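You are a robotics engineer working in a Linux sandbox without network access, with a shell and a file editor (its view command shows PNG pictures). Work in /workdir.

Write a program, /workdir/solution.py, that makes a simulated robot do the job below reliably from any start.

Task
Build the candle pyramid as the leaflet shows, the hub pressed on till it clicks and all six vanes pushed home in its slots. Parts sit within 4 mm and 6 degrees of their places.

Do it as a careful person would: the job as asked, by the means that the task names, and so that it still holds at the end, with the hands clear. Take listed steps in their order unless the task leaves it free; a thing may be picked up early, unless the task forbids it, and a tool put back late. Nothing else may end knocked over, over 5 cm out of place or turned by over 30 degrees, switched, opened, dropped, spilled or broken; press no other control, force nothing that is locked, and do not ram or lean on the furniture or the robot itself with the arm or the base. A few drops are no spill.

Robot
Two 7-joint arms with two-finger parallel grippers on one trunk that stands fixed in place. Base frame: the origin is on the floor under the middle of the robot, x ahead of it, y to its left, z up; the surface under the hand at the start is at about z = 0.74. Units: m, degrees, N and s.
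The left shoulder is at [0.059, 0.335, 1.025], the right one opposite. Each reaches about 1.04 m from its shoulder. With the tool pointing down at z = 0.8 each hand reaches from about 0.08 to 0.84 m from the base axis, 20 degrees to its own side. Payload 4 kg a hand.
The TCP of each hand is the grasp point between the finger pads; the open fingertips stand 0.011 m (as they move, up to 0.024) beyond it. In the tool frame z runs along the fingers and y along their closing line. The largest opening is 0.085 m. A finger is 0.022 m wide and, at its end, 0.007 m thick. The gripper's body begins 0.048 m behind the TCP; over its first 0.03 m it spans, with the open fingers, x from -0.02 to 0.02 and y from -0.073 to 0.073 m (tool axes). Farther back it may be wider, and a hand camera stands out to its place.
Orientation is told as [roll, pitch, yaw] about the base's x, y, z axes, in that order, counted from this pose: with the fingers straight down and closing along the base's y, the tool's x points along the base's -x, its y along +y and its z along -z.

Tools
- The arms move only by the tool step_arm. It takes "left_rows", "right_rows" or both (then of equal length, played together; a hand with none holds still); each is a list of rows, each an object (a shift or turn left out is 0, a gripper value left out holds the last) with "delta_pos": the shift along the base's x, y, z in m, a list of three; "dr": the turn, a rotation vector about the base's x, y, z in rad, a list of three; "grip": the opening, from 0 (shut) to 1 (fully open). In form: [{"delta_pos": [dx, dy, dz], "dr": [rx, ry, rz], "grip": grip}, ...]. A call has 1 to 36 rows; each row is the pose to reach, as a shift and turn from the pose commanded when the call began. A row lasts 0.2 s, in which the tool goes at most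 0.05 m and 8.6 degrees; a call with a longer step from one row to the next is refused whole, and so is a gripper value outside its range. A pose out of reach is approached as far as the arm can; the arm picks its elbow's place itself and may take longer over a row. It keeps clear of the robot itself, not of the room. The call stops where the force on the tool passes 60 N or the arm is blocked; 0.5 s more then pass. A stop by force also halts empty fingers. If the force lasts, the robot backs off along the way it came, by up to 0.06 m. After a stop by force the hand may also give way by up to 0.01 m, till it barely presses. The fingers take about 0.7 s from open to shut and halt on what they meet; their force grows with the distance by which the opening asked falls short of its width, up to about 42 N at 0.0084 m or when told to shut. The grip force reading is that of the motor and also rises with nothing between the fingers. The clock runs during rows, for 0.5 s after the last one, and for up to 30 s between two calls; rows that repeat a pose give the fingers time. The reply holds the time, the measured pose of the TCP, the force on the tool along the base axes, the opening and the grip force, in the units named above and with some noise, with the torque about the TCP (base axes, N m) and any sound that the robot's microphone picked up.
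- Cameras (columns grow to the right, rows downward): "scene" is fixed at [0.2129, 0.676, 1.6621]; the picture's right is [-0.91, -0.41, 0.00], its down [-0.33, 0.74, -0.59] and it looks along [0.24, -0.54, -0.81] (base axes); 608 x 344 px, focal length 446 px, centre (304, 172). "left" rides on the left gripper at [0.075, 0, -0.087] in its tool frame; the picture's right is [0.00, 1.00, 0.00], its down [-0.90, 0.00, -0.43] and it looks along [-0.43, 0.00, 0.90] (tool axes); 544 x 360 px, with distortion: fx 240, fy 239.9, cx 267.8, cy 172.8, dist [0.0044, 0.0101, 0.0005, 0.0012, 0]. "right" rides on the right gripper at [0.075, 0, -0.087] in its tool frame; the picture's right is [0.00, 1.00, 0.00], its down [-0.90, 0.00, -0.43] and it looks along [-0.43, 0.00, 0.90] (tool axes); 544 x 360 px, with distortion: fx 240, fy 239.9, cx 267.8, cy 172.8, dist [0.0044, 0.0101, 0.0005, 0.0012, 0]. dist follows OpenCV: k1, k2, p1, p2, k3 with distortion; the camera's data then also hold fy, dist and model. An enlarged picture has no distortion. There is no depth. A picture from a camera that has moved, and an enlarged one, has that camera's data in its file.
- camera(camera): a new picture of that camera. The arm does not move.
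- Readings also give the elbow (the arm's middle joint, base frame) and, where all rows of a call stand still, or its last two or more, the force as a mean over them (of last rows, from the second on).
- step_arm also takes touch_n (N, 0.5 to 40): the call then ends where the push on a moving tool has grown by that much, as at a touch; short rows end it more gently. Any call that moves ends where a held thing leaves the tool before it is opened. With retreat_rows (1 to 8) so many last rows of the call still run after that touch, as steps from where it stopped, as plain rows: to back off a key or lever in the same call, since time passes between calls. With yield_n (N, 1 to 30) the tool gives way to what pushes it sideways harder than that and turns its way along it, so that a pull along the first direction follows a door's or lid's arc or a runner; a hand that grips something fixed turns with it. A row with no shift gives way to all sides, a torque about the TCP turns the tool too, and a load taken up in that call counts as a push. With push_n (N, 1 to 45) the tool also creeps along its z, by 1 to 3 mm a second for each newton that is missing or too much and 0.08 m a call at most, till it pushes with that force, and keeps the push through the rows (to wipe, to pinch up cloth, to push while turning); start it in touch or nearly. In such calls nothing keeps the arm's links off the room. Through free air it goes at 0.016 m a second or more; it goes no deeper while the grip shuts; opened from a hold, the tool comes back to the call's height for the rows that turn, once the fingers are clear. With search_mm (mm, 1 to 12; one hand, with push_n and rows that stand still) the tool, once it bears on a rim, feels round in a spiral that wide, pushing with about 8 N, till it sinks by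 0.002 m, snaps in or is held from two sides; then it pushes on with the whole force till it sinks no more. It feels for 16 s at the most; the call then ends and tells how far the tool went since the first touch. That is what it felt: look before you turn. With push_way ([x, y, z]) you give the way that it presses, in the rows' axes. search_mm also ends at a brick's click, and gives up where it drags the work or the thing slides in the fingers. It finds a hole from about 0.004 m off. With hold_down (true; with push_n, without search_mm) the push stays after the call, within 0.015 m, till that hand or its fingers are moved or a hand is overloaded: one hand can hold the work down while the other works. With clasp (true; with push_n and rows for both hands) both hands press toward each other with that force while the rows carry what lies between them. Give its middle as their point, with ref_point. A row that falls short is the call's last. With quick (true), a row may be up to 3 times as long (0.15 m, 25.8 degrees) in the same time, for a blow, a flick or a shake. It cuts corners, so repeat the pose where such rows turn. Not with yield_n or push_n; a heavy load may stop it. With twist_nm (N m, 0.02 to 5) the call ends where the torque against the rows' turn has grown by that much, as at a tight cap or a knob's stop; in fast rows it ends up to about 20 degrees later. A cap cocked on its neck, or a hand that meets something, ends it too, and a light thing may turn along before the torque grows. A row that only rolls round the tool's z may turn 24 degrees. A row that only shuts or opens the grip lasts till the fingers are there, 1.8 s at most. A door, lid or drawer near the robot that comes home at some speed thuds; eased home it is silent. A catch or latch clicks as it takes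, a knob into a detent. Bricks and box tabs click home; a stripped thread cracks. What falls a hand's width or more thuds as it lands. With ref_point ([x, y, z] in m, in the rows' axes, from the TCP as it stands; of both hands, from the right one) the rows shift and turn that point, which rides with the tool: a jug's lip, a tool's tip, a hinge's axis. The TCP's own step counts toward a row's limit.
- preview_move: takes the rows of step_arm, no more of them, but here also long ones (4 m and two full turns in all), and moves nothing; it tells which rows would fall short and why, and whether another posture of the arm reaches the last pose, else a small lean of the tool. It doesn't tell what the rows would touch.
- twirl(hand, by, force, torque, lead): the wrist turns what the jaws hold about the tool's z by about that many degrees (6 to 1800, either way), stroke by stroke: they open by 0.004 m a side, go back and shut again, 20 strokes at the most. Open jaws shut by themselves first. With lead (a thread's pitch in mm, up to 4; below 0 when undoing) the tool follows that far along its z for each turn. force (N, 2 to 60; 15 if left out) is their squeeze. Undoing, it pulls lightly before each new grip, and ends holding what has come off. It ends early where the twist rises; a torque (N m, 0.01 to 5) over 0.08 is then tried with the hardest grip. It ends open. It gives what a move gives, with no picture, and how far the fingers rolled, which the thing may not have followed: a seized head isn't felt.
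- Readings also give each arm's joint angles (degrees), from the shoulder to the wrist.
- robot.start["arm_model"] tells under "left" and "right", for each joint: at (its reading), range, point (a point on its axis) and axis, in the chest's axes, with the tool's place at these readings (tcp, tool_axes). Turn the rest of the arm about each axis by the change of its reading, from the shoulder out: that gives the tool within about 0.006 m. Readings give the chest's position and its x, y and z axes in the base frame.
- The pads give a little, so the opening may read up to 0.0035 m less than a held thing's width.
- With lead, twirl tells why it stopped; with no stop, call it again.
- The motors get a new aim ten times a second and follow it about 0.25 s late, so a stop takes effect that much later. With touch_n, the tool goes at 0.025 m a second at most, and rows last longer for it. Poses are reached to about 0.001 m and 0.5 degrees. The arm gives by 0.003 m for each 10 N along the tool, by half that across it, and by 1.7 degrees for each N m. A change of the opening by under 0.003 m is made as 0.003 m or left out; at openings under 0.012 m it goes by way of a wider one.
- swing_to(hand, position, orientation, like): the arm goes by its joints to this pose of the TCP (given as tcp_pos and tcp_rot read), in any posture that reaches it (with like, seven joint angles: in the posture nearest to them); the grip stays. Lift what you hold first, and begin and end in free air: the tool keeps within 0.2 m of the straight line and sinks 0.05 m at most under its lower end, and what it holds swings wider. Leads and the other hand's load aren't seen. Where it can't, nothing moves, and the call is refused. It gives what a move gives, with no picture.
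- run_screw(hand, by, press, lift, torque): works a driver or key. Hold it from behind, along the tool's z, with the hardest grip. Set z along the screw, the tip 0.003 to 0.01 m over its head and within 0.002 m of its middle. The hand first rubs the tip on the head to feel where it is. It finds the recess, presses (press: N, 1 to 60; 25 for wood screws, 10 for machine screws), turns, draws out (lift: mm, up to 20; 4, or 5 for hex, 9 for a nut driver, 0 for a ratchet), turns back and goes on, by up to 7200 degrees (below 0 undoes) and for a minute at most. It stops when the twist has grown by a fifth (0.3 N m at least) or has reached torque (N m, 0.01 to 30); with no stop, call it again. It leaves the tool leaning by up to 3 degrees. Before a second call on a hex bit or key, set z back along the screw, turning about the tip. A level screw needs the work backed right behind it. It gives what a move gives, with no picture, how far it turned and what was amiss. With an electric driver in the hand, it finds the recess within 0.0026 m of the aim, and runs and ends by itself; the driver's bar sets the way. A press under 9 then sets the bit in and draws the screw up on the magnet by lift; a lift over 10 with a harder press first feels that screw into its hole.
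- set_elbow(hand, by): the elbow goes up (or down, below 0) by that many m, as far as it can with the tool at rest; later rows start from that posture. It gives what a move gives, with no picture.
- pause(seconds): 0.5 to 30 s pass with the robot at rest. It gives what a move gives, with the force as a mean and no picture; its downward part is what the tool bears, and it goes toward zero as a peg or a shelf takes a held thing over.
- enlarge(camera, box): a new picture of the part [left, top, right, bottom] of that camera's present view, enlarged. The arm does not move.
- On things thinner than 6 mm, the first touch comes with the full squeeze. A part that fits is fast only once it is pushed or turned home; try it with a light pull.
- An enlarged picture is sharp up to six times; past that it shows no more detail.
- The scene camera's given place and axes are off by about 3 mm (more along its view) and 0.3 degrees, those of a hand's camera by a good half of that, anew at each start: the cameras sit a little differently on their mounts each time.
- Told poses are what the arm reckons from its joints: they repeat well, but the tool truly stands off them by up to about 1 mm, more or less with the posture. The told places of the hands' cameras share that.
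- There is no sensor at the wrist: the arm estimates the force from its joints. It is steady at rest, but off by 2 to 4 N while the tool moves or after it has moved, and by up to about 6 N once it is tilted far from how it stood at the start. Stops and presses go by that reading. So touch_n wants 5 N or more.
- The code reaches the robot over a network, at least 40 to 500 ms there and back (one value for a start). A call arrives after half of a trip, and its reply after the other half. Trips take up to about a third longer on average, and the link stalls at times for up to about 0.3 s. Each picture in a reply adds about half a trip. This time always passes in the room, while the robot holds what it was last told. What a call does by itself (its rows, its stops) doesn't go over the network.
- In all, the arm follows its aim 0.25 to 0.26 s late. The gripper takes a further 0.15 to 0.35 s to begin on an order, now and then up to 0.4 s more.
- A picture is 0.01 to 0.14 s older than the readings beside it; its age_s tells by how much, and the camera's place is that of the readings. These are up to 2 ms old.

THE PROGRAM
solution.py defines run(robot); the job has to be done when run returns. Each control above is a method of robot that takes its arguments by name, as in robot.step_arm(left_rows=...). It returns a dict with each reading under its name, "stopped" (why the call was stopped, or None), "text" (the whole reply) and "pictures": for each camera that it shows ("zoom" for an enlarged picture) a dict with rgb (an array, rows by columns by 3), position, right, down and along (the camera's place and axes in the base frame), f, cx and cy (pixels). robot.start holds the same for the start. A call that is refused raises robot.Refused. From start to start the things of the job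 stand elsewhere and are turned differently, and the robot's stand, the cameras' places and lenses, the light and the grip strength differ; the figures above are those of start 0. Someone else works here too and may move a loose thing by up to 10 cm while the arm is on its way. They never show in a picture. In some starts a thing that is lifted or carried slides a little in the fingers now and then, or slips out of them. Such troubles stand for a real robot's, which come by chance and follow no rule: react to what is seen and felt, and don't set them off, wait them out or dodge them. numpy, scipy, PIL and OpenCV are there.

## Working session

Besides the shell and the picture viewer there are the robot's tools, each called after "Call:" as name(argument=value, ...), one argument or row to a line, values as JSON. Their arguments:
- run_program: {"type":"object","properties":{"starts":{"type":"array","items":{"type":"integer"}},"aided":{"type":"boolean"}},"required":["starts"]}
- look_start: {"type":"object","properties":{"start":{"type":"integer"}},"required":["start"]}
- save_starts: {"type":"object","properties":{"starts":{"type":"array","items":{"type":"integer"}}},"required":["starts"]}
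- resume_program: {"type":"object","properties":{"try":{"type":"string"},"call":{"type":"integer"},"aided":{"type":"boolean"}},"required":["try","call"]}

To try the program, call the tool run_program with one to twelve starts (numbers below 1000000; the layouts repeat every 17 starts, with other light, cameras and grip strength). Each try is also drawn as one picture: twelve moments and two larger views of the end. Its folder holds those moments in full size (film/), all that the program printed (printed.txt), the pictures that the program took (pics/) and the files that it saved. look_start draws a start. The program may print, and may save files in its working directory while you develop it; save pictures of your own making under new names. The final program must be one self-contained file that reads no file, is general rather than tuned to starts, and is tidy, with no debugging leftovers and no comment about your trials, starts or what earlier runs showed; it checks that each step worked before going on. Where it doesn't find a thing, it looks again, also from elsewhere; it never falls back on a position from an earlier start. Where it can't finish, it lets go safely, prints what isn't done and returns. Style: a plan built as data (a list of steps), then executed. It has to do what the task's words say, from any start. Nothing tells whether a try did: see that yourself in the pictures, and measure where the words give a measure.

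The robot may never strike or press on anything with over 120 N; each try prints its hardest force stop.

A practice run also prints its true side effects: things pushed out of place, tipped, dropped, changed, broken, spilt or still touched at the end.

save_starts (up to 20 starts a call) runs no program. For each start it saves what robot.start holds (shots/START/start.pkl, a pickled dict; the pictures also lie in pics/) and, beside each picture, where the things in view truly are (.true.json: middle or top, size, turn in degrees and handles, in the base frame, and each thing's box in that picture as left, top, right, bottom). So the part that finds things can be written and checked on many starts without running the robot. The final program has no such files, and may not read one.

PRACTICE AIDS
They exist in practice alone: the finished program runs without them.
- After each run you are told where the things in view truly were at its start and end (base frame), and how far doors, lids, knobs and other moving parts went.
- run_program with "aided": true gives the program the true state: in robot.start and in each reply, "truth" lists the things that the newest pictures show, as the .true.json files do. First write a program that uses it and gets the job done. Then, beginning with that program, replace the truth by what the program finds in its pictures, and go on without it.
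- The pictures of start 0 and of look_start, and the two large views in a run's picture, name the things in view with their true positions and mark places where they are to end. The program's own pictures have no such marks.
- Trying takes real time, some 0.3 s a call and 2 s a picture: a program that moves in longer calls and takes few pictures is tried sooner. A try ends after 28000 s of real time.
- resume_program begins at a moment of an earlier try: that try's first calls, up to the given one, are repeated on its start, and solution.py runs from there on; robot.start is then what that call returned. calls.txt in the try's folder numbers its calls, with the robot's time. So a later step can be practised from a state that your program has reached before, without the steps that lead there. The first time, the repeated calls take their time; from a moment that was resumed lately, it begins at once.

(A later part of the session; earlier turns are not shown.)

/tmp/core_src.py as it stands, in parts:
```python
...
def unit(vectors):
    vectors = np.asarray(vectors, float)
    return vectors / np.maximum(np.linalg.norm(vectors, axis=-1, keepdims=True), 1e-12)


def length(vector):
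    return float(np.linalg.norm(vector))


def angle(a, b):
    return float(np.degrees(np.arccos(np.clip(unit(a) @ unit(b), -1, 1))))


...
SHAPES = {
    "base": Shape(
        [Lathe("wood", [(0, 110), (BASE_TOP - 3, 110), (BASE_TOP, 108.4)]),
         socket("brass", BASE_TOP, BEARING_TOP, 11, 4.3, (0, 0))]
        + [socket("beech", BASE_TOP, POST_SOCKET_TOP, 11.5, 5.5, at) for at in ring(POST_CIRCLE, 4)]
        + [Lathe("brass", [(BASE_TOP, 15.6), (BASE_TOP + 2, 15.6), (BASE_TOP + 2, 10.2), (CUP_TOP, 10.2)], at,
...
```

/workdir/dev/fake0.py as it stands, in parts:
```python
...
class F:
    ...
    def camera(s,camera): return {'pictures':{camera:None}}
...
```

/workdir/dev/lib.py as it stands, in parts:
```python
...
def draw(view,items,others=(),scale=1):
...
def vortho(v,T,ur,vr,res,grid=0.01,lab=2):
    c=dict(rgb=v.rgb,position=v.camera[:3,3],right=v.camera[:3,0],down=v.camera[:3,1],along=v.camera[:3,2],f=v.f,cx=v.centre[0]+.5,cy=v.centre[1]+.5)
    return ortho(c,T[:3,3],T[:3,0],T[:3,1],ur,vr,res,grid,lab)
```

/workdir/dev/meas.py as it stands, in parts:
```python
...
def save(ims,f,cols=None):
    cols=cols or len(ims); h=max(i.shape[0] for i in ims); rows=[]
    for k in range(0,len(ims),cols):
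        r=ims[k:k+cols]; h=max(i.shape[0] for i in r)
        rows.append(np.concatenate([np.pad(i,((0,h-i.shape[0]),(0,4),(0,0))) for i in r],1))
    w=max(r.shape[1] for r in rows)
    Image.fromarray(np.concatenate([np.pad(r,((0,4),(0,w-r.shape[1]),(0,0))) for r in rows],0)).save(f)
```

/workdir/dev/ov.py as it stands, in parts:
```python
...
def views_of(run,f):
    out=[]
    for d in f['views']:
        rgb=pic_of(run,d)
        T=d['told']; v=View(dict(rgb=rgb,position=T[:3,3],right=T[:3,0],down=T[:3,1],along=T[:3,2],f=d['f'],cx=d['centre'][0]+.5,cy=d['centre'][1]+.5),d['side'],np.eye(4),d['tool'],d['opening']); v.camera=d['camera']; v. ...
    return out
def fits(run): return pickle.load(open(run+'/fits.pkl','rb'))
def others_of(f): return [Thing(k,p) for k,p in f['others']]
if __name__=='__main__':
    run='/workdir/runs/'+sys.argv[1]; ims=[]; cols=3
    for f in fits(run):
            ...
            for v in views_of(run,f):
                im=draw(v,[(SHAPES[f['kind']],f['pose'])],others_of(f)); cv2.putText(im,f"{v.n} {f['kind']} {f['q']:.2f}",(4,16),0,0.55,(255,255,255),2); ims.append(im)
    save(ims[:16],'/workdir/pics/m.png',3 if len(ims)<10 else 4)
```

View /workdir/pics/m.png

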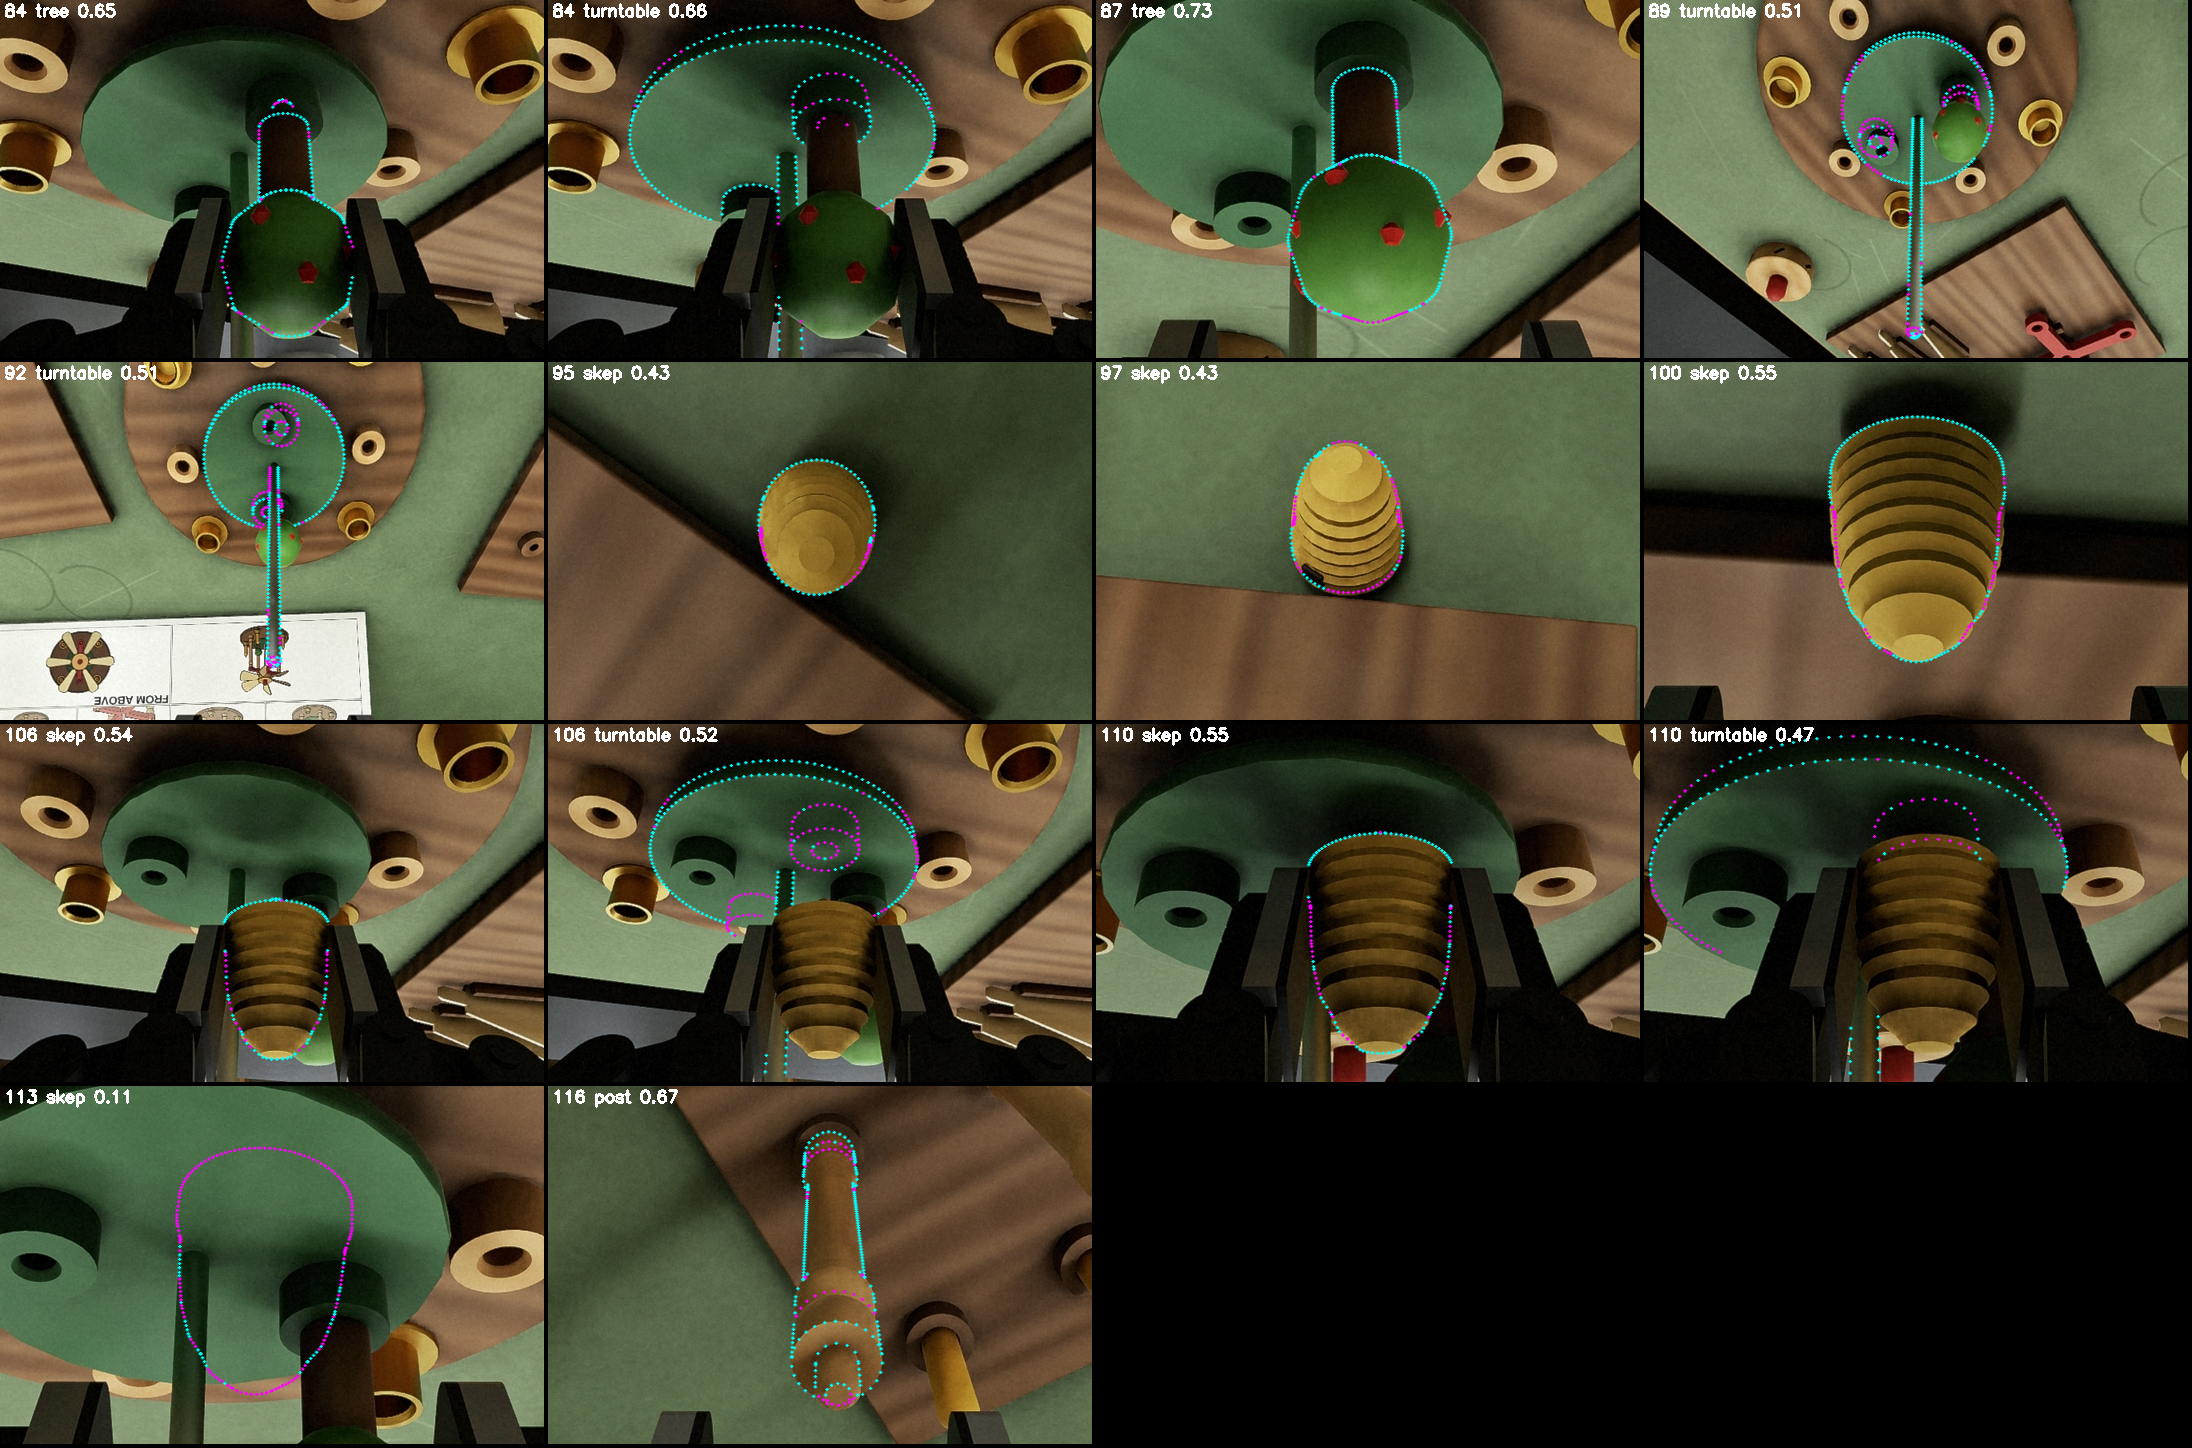

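```bash
cd /workdir
grep -v '\] \. ' runs/011_start21/log.txt | sed -n '1,/STEP tree/p' | cut -c1-170; cd dev; cat > o2.py <<'EOF'
from ov import *
ims=[]
for r,calls in (('011_start0',(90,95)),('011_start21',(66,))):
    run='/workdir/runs/'+r
    for f in fits(run):
        if f['call'] in calls:
            for v in views_of(run,f):
                im=draw(v,[(SHAPES[f['kind']],f['pose'])],others_of(f)); cv2.putText(im,f"{v.n} {f['kind']} {f['q']:.2f}",(4,16),0,0.55,(255,255,255),2); ims.append(im)
save(ims,'/workdir/pics/m.png',3)
EOF
python3 o2.py
```

```text
[20 37s c0] search leaflet 13 6.44 [648.94  44.94 740.  ] tilt 0.0@0 yaw 1.5
[20 37s c0] fit leaflet q 0.46 n 462 views [7, 9, 11, 15, 17, 19] moved [-1.18  7.91  0.08] [-0.01 -0.    0.07] -> [647.76  52.7  740.08] tilt 0.0@107 yaw 1.6
[20 37s c1] fit leaflet q 0.46 n 462 views [7, 9, 11, 15, 17, 19] moved [-1.17  7.75  0.08] [-0.01 -0.    0.26] -> [647.76  52.71 740.08] tilt 0.0@108 yaw 1.6
[20 37s c1] fit leaflet q 0.46 n 462 views [7, 9, 11, 15, 17, 19] moved [-1.36  4.26  0.05] [-0.   -0.    1.29] -> [647.79  52.81 740.05] tilt 0.0@115 yaw 1.5
[20 37s c1] fit leaflet q 0.46 n 462 views [7, 9, 11, 15, 17, 19] moved [0.53 2.52 0.07] [-0.   -0.   -0.06] -> [647.74  52.77 740.07] tilt 0.0@111 yaw 1.6
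[20 37s c1] fit leaflet q 0.24 n 458 views [7, 9, 11, 15, 17, 19] moved [-3.39  2.27  0.04] [-0.    0.    2.71] -> [647.44  70.11 740.04] tilt 0.0@74 yaw 1.5
[20 37s c1] fit leaflet q 0.25 n 459 views [7, 9, 11, 15, 17, 19] moved [-3.2   0.41  0.05] [0.   0.   1.94] -> [647.57  65.31 740.05] tilt 0.0@-42 yaw 1.5
[20 37s c1] search post tray 12 1.38 [381.48 303.24 755.  ] tilt 0.0@0 yaw -90.1
[20 37s c1] fit post tray q 0.30 n 879 views [7, 9, 11, 15, 17, 19] moved [ 3.06  4.43 -0.02] [ 0.   -0.    0.96] -> [384.55 307.37 754.98] tilt 0.0@-93 yaw -89.2
[20 37s c1] fit post tray q 0.30 n 875 views [7, 9, 11, 15, 17, 19] moved [ 3.1   1.19 -0.03] [-0.    0.    0.77] -> [384.04 308.02 754.97] tilt 0.0@38 yaw -89.3
[20 37s c1] fit post tray q 0.31 n 876 views [7, 9, 11, 15, 17, 19] moved [ 2.08  1.62 -0.03] [-0.   -0.    0.24] -> [384.34 307.77 754.97] tilt 0.0@95 yaw -89.0
[20 37s c2] fit post tray q 0.27 n 871 views [7, 9, 11, 15, 17, 19] moved [ 3.52  1.86 -0.01] [-0.    0.    0.05] -> [382.34 310.82 754.99] tilt 0.0@30 yaw -91.3
[20 37s c2] fit post tray q 0.14 n 903 views [7, 9, 11, 15, 17, 19] moved [1.61 2.52 0.01] [ 0.  -0.   1.6] -> [379.31 310.46 755.01] tilt 0.0@-136 yaw 86.0
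[20 37s c2] fit post tray q 0.15 n 895 views [7, 9, 11, 15, 17, 19] moved [0.58 3.09 0.02] [ 0.   -0.    1.17] -> [377.98 310.71 755.02] tilt 0.0@-168 yaw 85.3
[20 37s c2] search vane tray 16 2.58 [ 544.29 -364.53  755.  ] tilt 0.0@0 yaw -91.9
[20 37s c2] fit vane tray q 0.39 n 1345 views [7, 9, 11, 15, 17, 19] moved [1.47 1.29 0.06] [-0.    0.   -0.41] -> [ 545.45 -363.66  755.06] tilt 0.0@11 yaw -92.3
[20 37s c2] fit vane tray q 0.39 n 1346 views [7, 9, 11, 15, 17, 19] moved [1.31 1.23 0.04] [-0.    0.   -0.35] -> [ 545.42 -364.02  755.04] tilt 0.0@34 yaw -92.3
[20 37s c3] fit vane tray q 0.39 n 1346 views [7, 9, 11, 15, 17, 19] moved [ 1.83 -0.7  -0.  ] [-0.   -0.    0.99] -> [ 545.35 -364.54  755.  ] tilt 0.0@168 yaw -92.5
[20 37s c3] fit vane tray q 0.39 n 1347 views [7, 9, 11, 15, 17, 19] moved [0.94 2.78 0.  ] [ 0.   -0.   -0.67] -> [ 545.42 -364.66  755.  ] tilt 0.0@-129 yaw -92.5
[20 37s c3] fit vane tray q 0.39 n 1345 views [7, 9, 11, 15, 17, 19] moved [2.41 0.18 0.03] [-0.    0.    0.24] -> [ 545.37 -364.08  755.03] tilt 0.0@89 yaw -92.4
[20 37s c3] fit vane tray q 0.39 n 1348 views [7, 9, 11, 15, 17, 19] moved [ 0.61  1.6  -0.01] [ 0.   -0.    0.11] -> [ 545.4  -364.76  754.99] tilt 0.0@-136 yaw -92.5
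[20 37s c3] search base 16 5.90 [363.68 -21.48 740.  ] tilt 0.0@0 yaw 2.1
[20 37s c3] fit base q 0.41 n 1852 views [7, 9, 11, 15, 17, 19] moved [-1.1   2.59 -0.01] [-0.   -0.    1.58] -> [362.59 -18.89 739.99] tilt 0.0@103 yaw 3.7
[20 37s c4] fit base q 0.41 n 1852 views [7, 9, 11, 15, 17, 19] moved [ 0.13  2.52 -0.02] [-0.    0.    1.13] -> [362.46 -18.8  739.98] tilt 0.0@60 yaw 3.8
[20 37s c4] fit base q 0.41 n 1852 views [7, 9, 11, 15, 17, 19] moved [-0.98  2.8  -0.02] [-0.    0.    1.24] -> [362.6  -18.87 739.98] tilt 0.0@71 yaw 3.8
[20 37s c4] fit base q 0.39 n 1854 views [7, 9, 11, 15, 17, 19] moved [-1.92  1.15 -0.01] [-0.    0.   -2.17] -> [362.84 -18.88 739.99] tilt 0.0@48 yaw -85.1
[20 37s c4] fit base q 0.41 n 1852 views [7, 9, 11, 15, 17, 19] moved [-0.99  1.86 -0.02] [-0.   0.   0.2] -> [362.53 -18.74 739.98] tilt 0.0@42 yaw 4.0
[20 37s c4] fit base q 0.41 n 1852 views [7, 9, 11, 15, 17, 19] moved [-0.83  1.34 -0.03] [-0.   0.  -1.1] -> [362.38 -18.66 739.97] tilt 0.0@21 yaw -175.8
[20 37s c4] search hub 11 1.72 [580.47 -95.43 757.29] tilt 17.2@98 yaw -38.7
[20 37s c5] search turntable 16 3.83 [525.62 469.32 740.47] tilt 15.8@69 yaw 135.4
[20 37s c5] search tree 16 0.71 [ 277.59 -663.55  770.78] tilt 89.1@-144 yaw 126.5
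[20 37s c5] search skep 16 2.96 [465.46 305.96 775.27] tilt 103.8@94 yaw -162.0
[38 82s c6] mounting_errors [364.45 -20.5  739.99] tilt 0.0@10 yaw -176.1 {'left': array([ 2.45,  0.32, -1.38, -0.02,  0.23, -0.13]), 'right': array([-0.26,  1.48, -0.  ,
[38 82s c6] fit post tray q 0.48 n 775 views [7, 9, 11, 15, 17, 19] moved [-0.73  3.91  0.13] [-0.01 -0.    0.22] -> [383.61 311.61 755.1 ] tilt 0.0@93 yaw -88.8
[38 82s c6] fit vane tray q 0.42 n 928 views [7, 9, 11, 15, 17, 19] moved [ 0.87 -0.28  0.11] [ 0.    0.01 -0.27] -> [ 546.11 -364.23  755.16] tilt 0.0@1 yaw -92.5
[38 82s c6] ===== STEP turntable
[43 94s c7] search turntable 16 3.61 [525.37 490.68 740.46] tilt 17.0@89 yaw -104.8
[43 94s c8] identify turntable q 0.36 n 711 views [40, 43] moved [ 2.79 -1.37 -3.01] [ 1.58 30.47 98.76] -> [526.47 490.03 737.26] tilt 16.6@86 yaw -1.1
[47 103s c8] fit turntable q 0.36 n 472 views [47] moved [ 3.11  2.4  -0.23] [-0.51  0.82 -1.22] -> [527.51 491.61 737.34] tilt 17.2@82 yaw -2.4
[54 118s c8] fit turntable q 0.55 n 359 views [54] moved [ 4.43  0.45 -0.77] [ 0.2  -2.5   0.31] -> [373.45 -20.39 794.83] tilt 2.5@178 yaw -85.9
[54 118s c8] fit base q 0.72 n 522 views [54] moved [ 1.47 -0.74  0.11] [-0.   -0.01 -0.01] -> [365.93 -21.24 740.1 ] tilt 0.0@15 yaw -176.1
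[56 122s c8] touch turntable [-0.16 -0.2   1.1 ]
[57 124s c8] pushed turntable [ 0.64 -0.3   1.3 ]
[58 124s c8] fit turntable q 0.59 n 351 views [58] moved [ 0.57  0.39 -0.23] [0.12 0.63 0.52] -> [366.18 -21.08 759.18] tilt 0.6@-6 yaw -85.5
[58 124s c8] fit base q 0.72 n 573 views [58] moved [ 0.07 -0.04  0.03] [-0.   -0.01 -0.02] -> [366.   -21.28 740.13] tilt 0.0@26 yaw -176.1
[58 124s c8] held at [-0.19  0.19  1.05] tilt 0.6@79 yaw 0.6
[61 128s c8] fit turntable q 0.64 n 479 views [61] moved [-1.46 -0.49 -1.81] [-0.16 -0.75  0.24] -> [365.96 -21.26 757.37] tilt 0.1@178 yaw -85.1
[61 128s c8] left at [-0.03 -0.04 -0.77] tilt 0.2@-90 yaw 1.0
[61 128s c8] ===== STEP tree
```

View /workdir/pics/m.png

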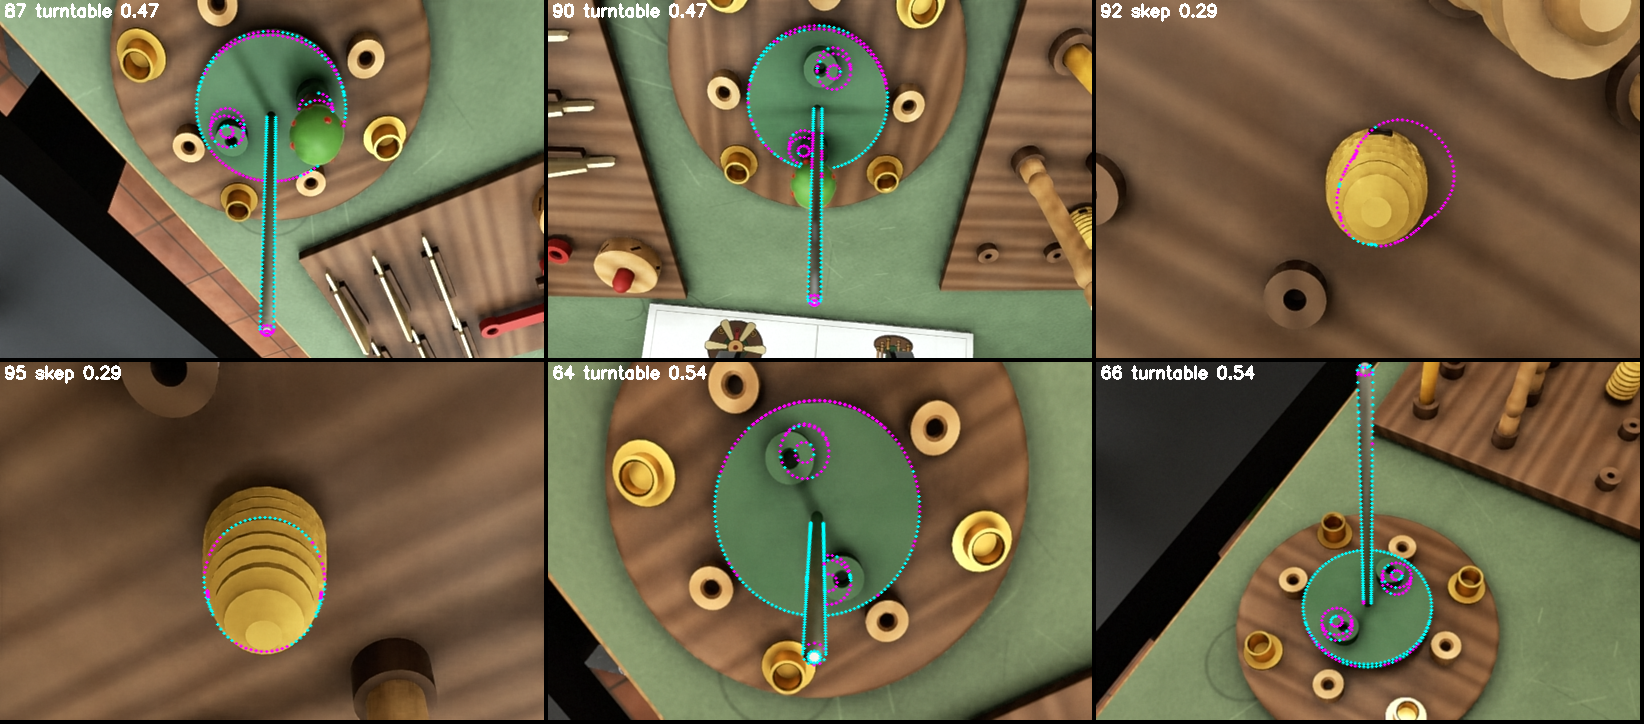

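```bash
cd /workdir
cd dev; cat meas.py | head -40; cat > o3.py <<'EOF'
from ov import *
ims=[]
for r,kind,calls in (('011_start18','skep',(97,100,106,110)),):
    run='/workdir/runs/'+r
    for f in fits(run):
        if f['call'] in calls and f['kind']==kind:
            v=views_of(run,f)[-1]; T=f['pose']; eye=v.camera[:3,3]-T[:3,3]; z=T[:3,2]; u=unit(np.cross(z,eye))
            F=np.eye(4); F[:3,0]=u; F[:3,1]=z; F[:3,3]=T[:3,3]; print(angle(eye,z),length(eye))
            ims.append(vortho(v,F,(-0.02,0.02),(-0.005,0.055),0.0001,0.005,1))
save(ims,'/workdir/pics/m.png',4)
EOF
python3 o3.py
```

```text
import numpy as np,cv2,json
from PIL import Image
def load(f):
    f=f.replace('.png','')
    c=json.load(open(f+'.json')); c={k:(np.array(v) if isinstance(v,list) else v) for k,v in c.items()}
    c['rgb']=np.array(Image.open(f+'.png').convert('RGB')); return c
def proj(c,P):
    v=np.asarray(P)-c['position']; z=v@c['along']; x=v@c['right']/z; y=v@c['down']/z
    if 'dist' in c:
        k1,k2,p1,p2,k3=c['dist']; r=x*x+y*y; g=1+k1*r+k2*r*r
        x,y=x*g+2*p1*x*y+p2*(r+2*x*x),y*g+p1*(r+2*y*y)+2*p2*x*y
    return np.stack([c['cx']+c['f']*x,c['cy']+c.get('fy',c['f'])*y],-1)
def ray(c,u,v): return c['along']+c['right']*(u-c['cx'])/c['f']+c['down']*(v-c['cy'])/c.get('fy',c['f'])
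def onz(c,u,v,z):
    d=ray(c,u,v); return c['position']+d*(z-c['position'][2])/d[2]
def ortho(c,o,eu,ev,ur,vr,res,grid=0.005,lab=2):
    o,eu,ev=map(np.array,(o,eu,ev))
    us=np.arange(ur[0],ur[1],res); vs=np.arange(vr[1],vr[0],-res)
    P=o+us[None,:,None]*eu+vs[:,None,None]*ev
    uv=proj(c,P).astype(np.float32)-0.5
    im=cv2.remap(c['rgb'],uv[...,0],uv[...,1],cv2.INTER_CUBIC); g=im.copy()
    for k in range(int(np.ceil(ur[0]/grid)),int(ur[1]/grid)+1):
        x=int(round((k*grid-ur[0])/res)); cv2.line(g,(x,0),(x,len(vs)),(0,255,255) if k%lab==0 else (0,120,255),1)
    for k in range(int(np.ceil(vr[0]/grid)),int(vr[1]/grid)+1):
        y=int(round((vr[1]-k*grid)/res)); cv2.line(g,(0,y),(len(us),y),(0,255,255) if k%lab==0 else (0,120,255),1)
    im=cv2.addWeighted(im,0.7,g,0.3,0)
    for k in range(int(np.ceil(ur[0]/grid)),int(ur[1]/grid)+1):
        if k%lab==0: cv2.putText(im,str(round(k*grid*1000)),(int((k*grid-ur[0])/res)+1,10),0,0.35,(255,0,255),1)
    for k in range(int(np.ceil(vr[0]/grid)),int(vr[1]/grid)+1):
        if k%lab==0: cv2.putText(im,str(round(k*grid*1000)),(0,int((vr[1]-k*grid)/res)-1),0,0.35,(255,0,255),1)
    return im
def save(ims,f,cols=None):
    cols=cols or len(ims); h=max(i.shape[0] for i in ims); rows=[]
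    for k in range(0,len(ims),cols):
        r=ims[k:k+cols]; h=max(i.shape[0] for i in r)
        rows.append(np.concatenate([np.pad(i,((0,h-i.shape[0]),(0,4),(0,0))) for i in r],1))
    w=max(r.shape[1] for r in rows)
    Image.fromarray(np.concatenate([np.pad(r,((0,4),(0,w-r.shape[1]),(0,0))) for r in rows],0)).save(f)
32.7799511380656 0.2832057125817691
47.146189305536716 0.20059674655473922
57.28036886099268 0.13664694765860183
56.52974219401644 0.13700628669387255
```

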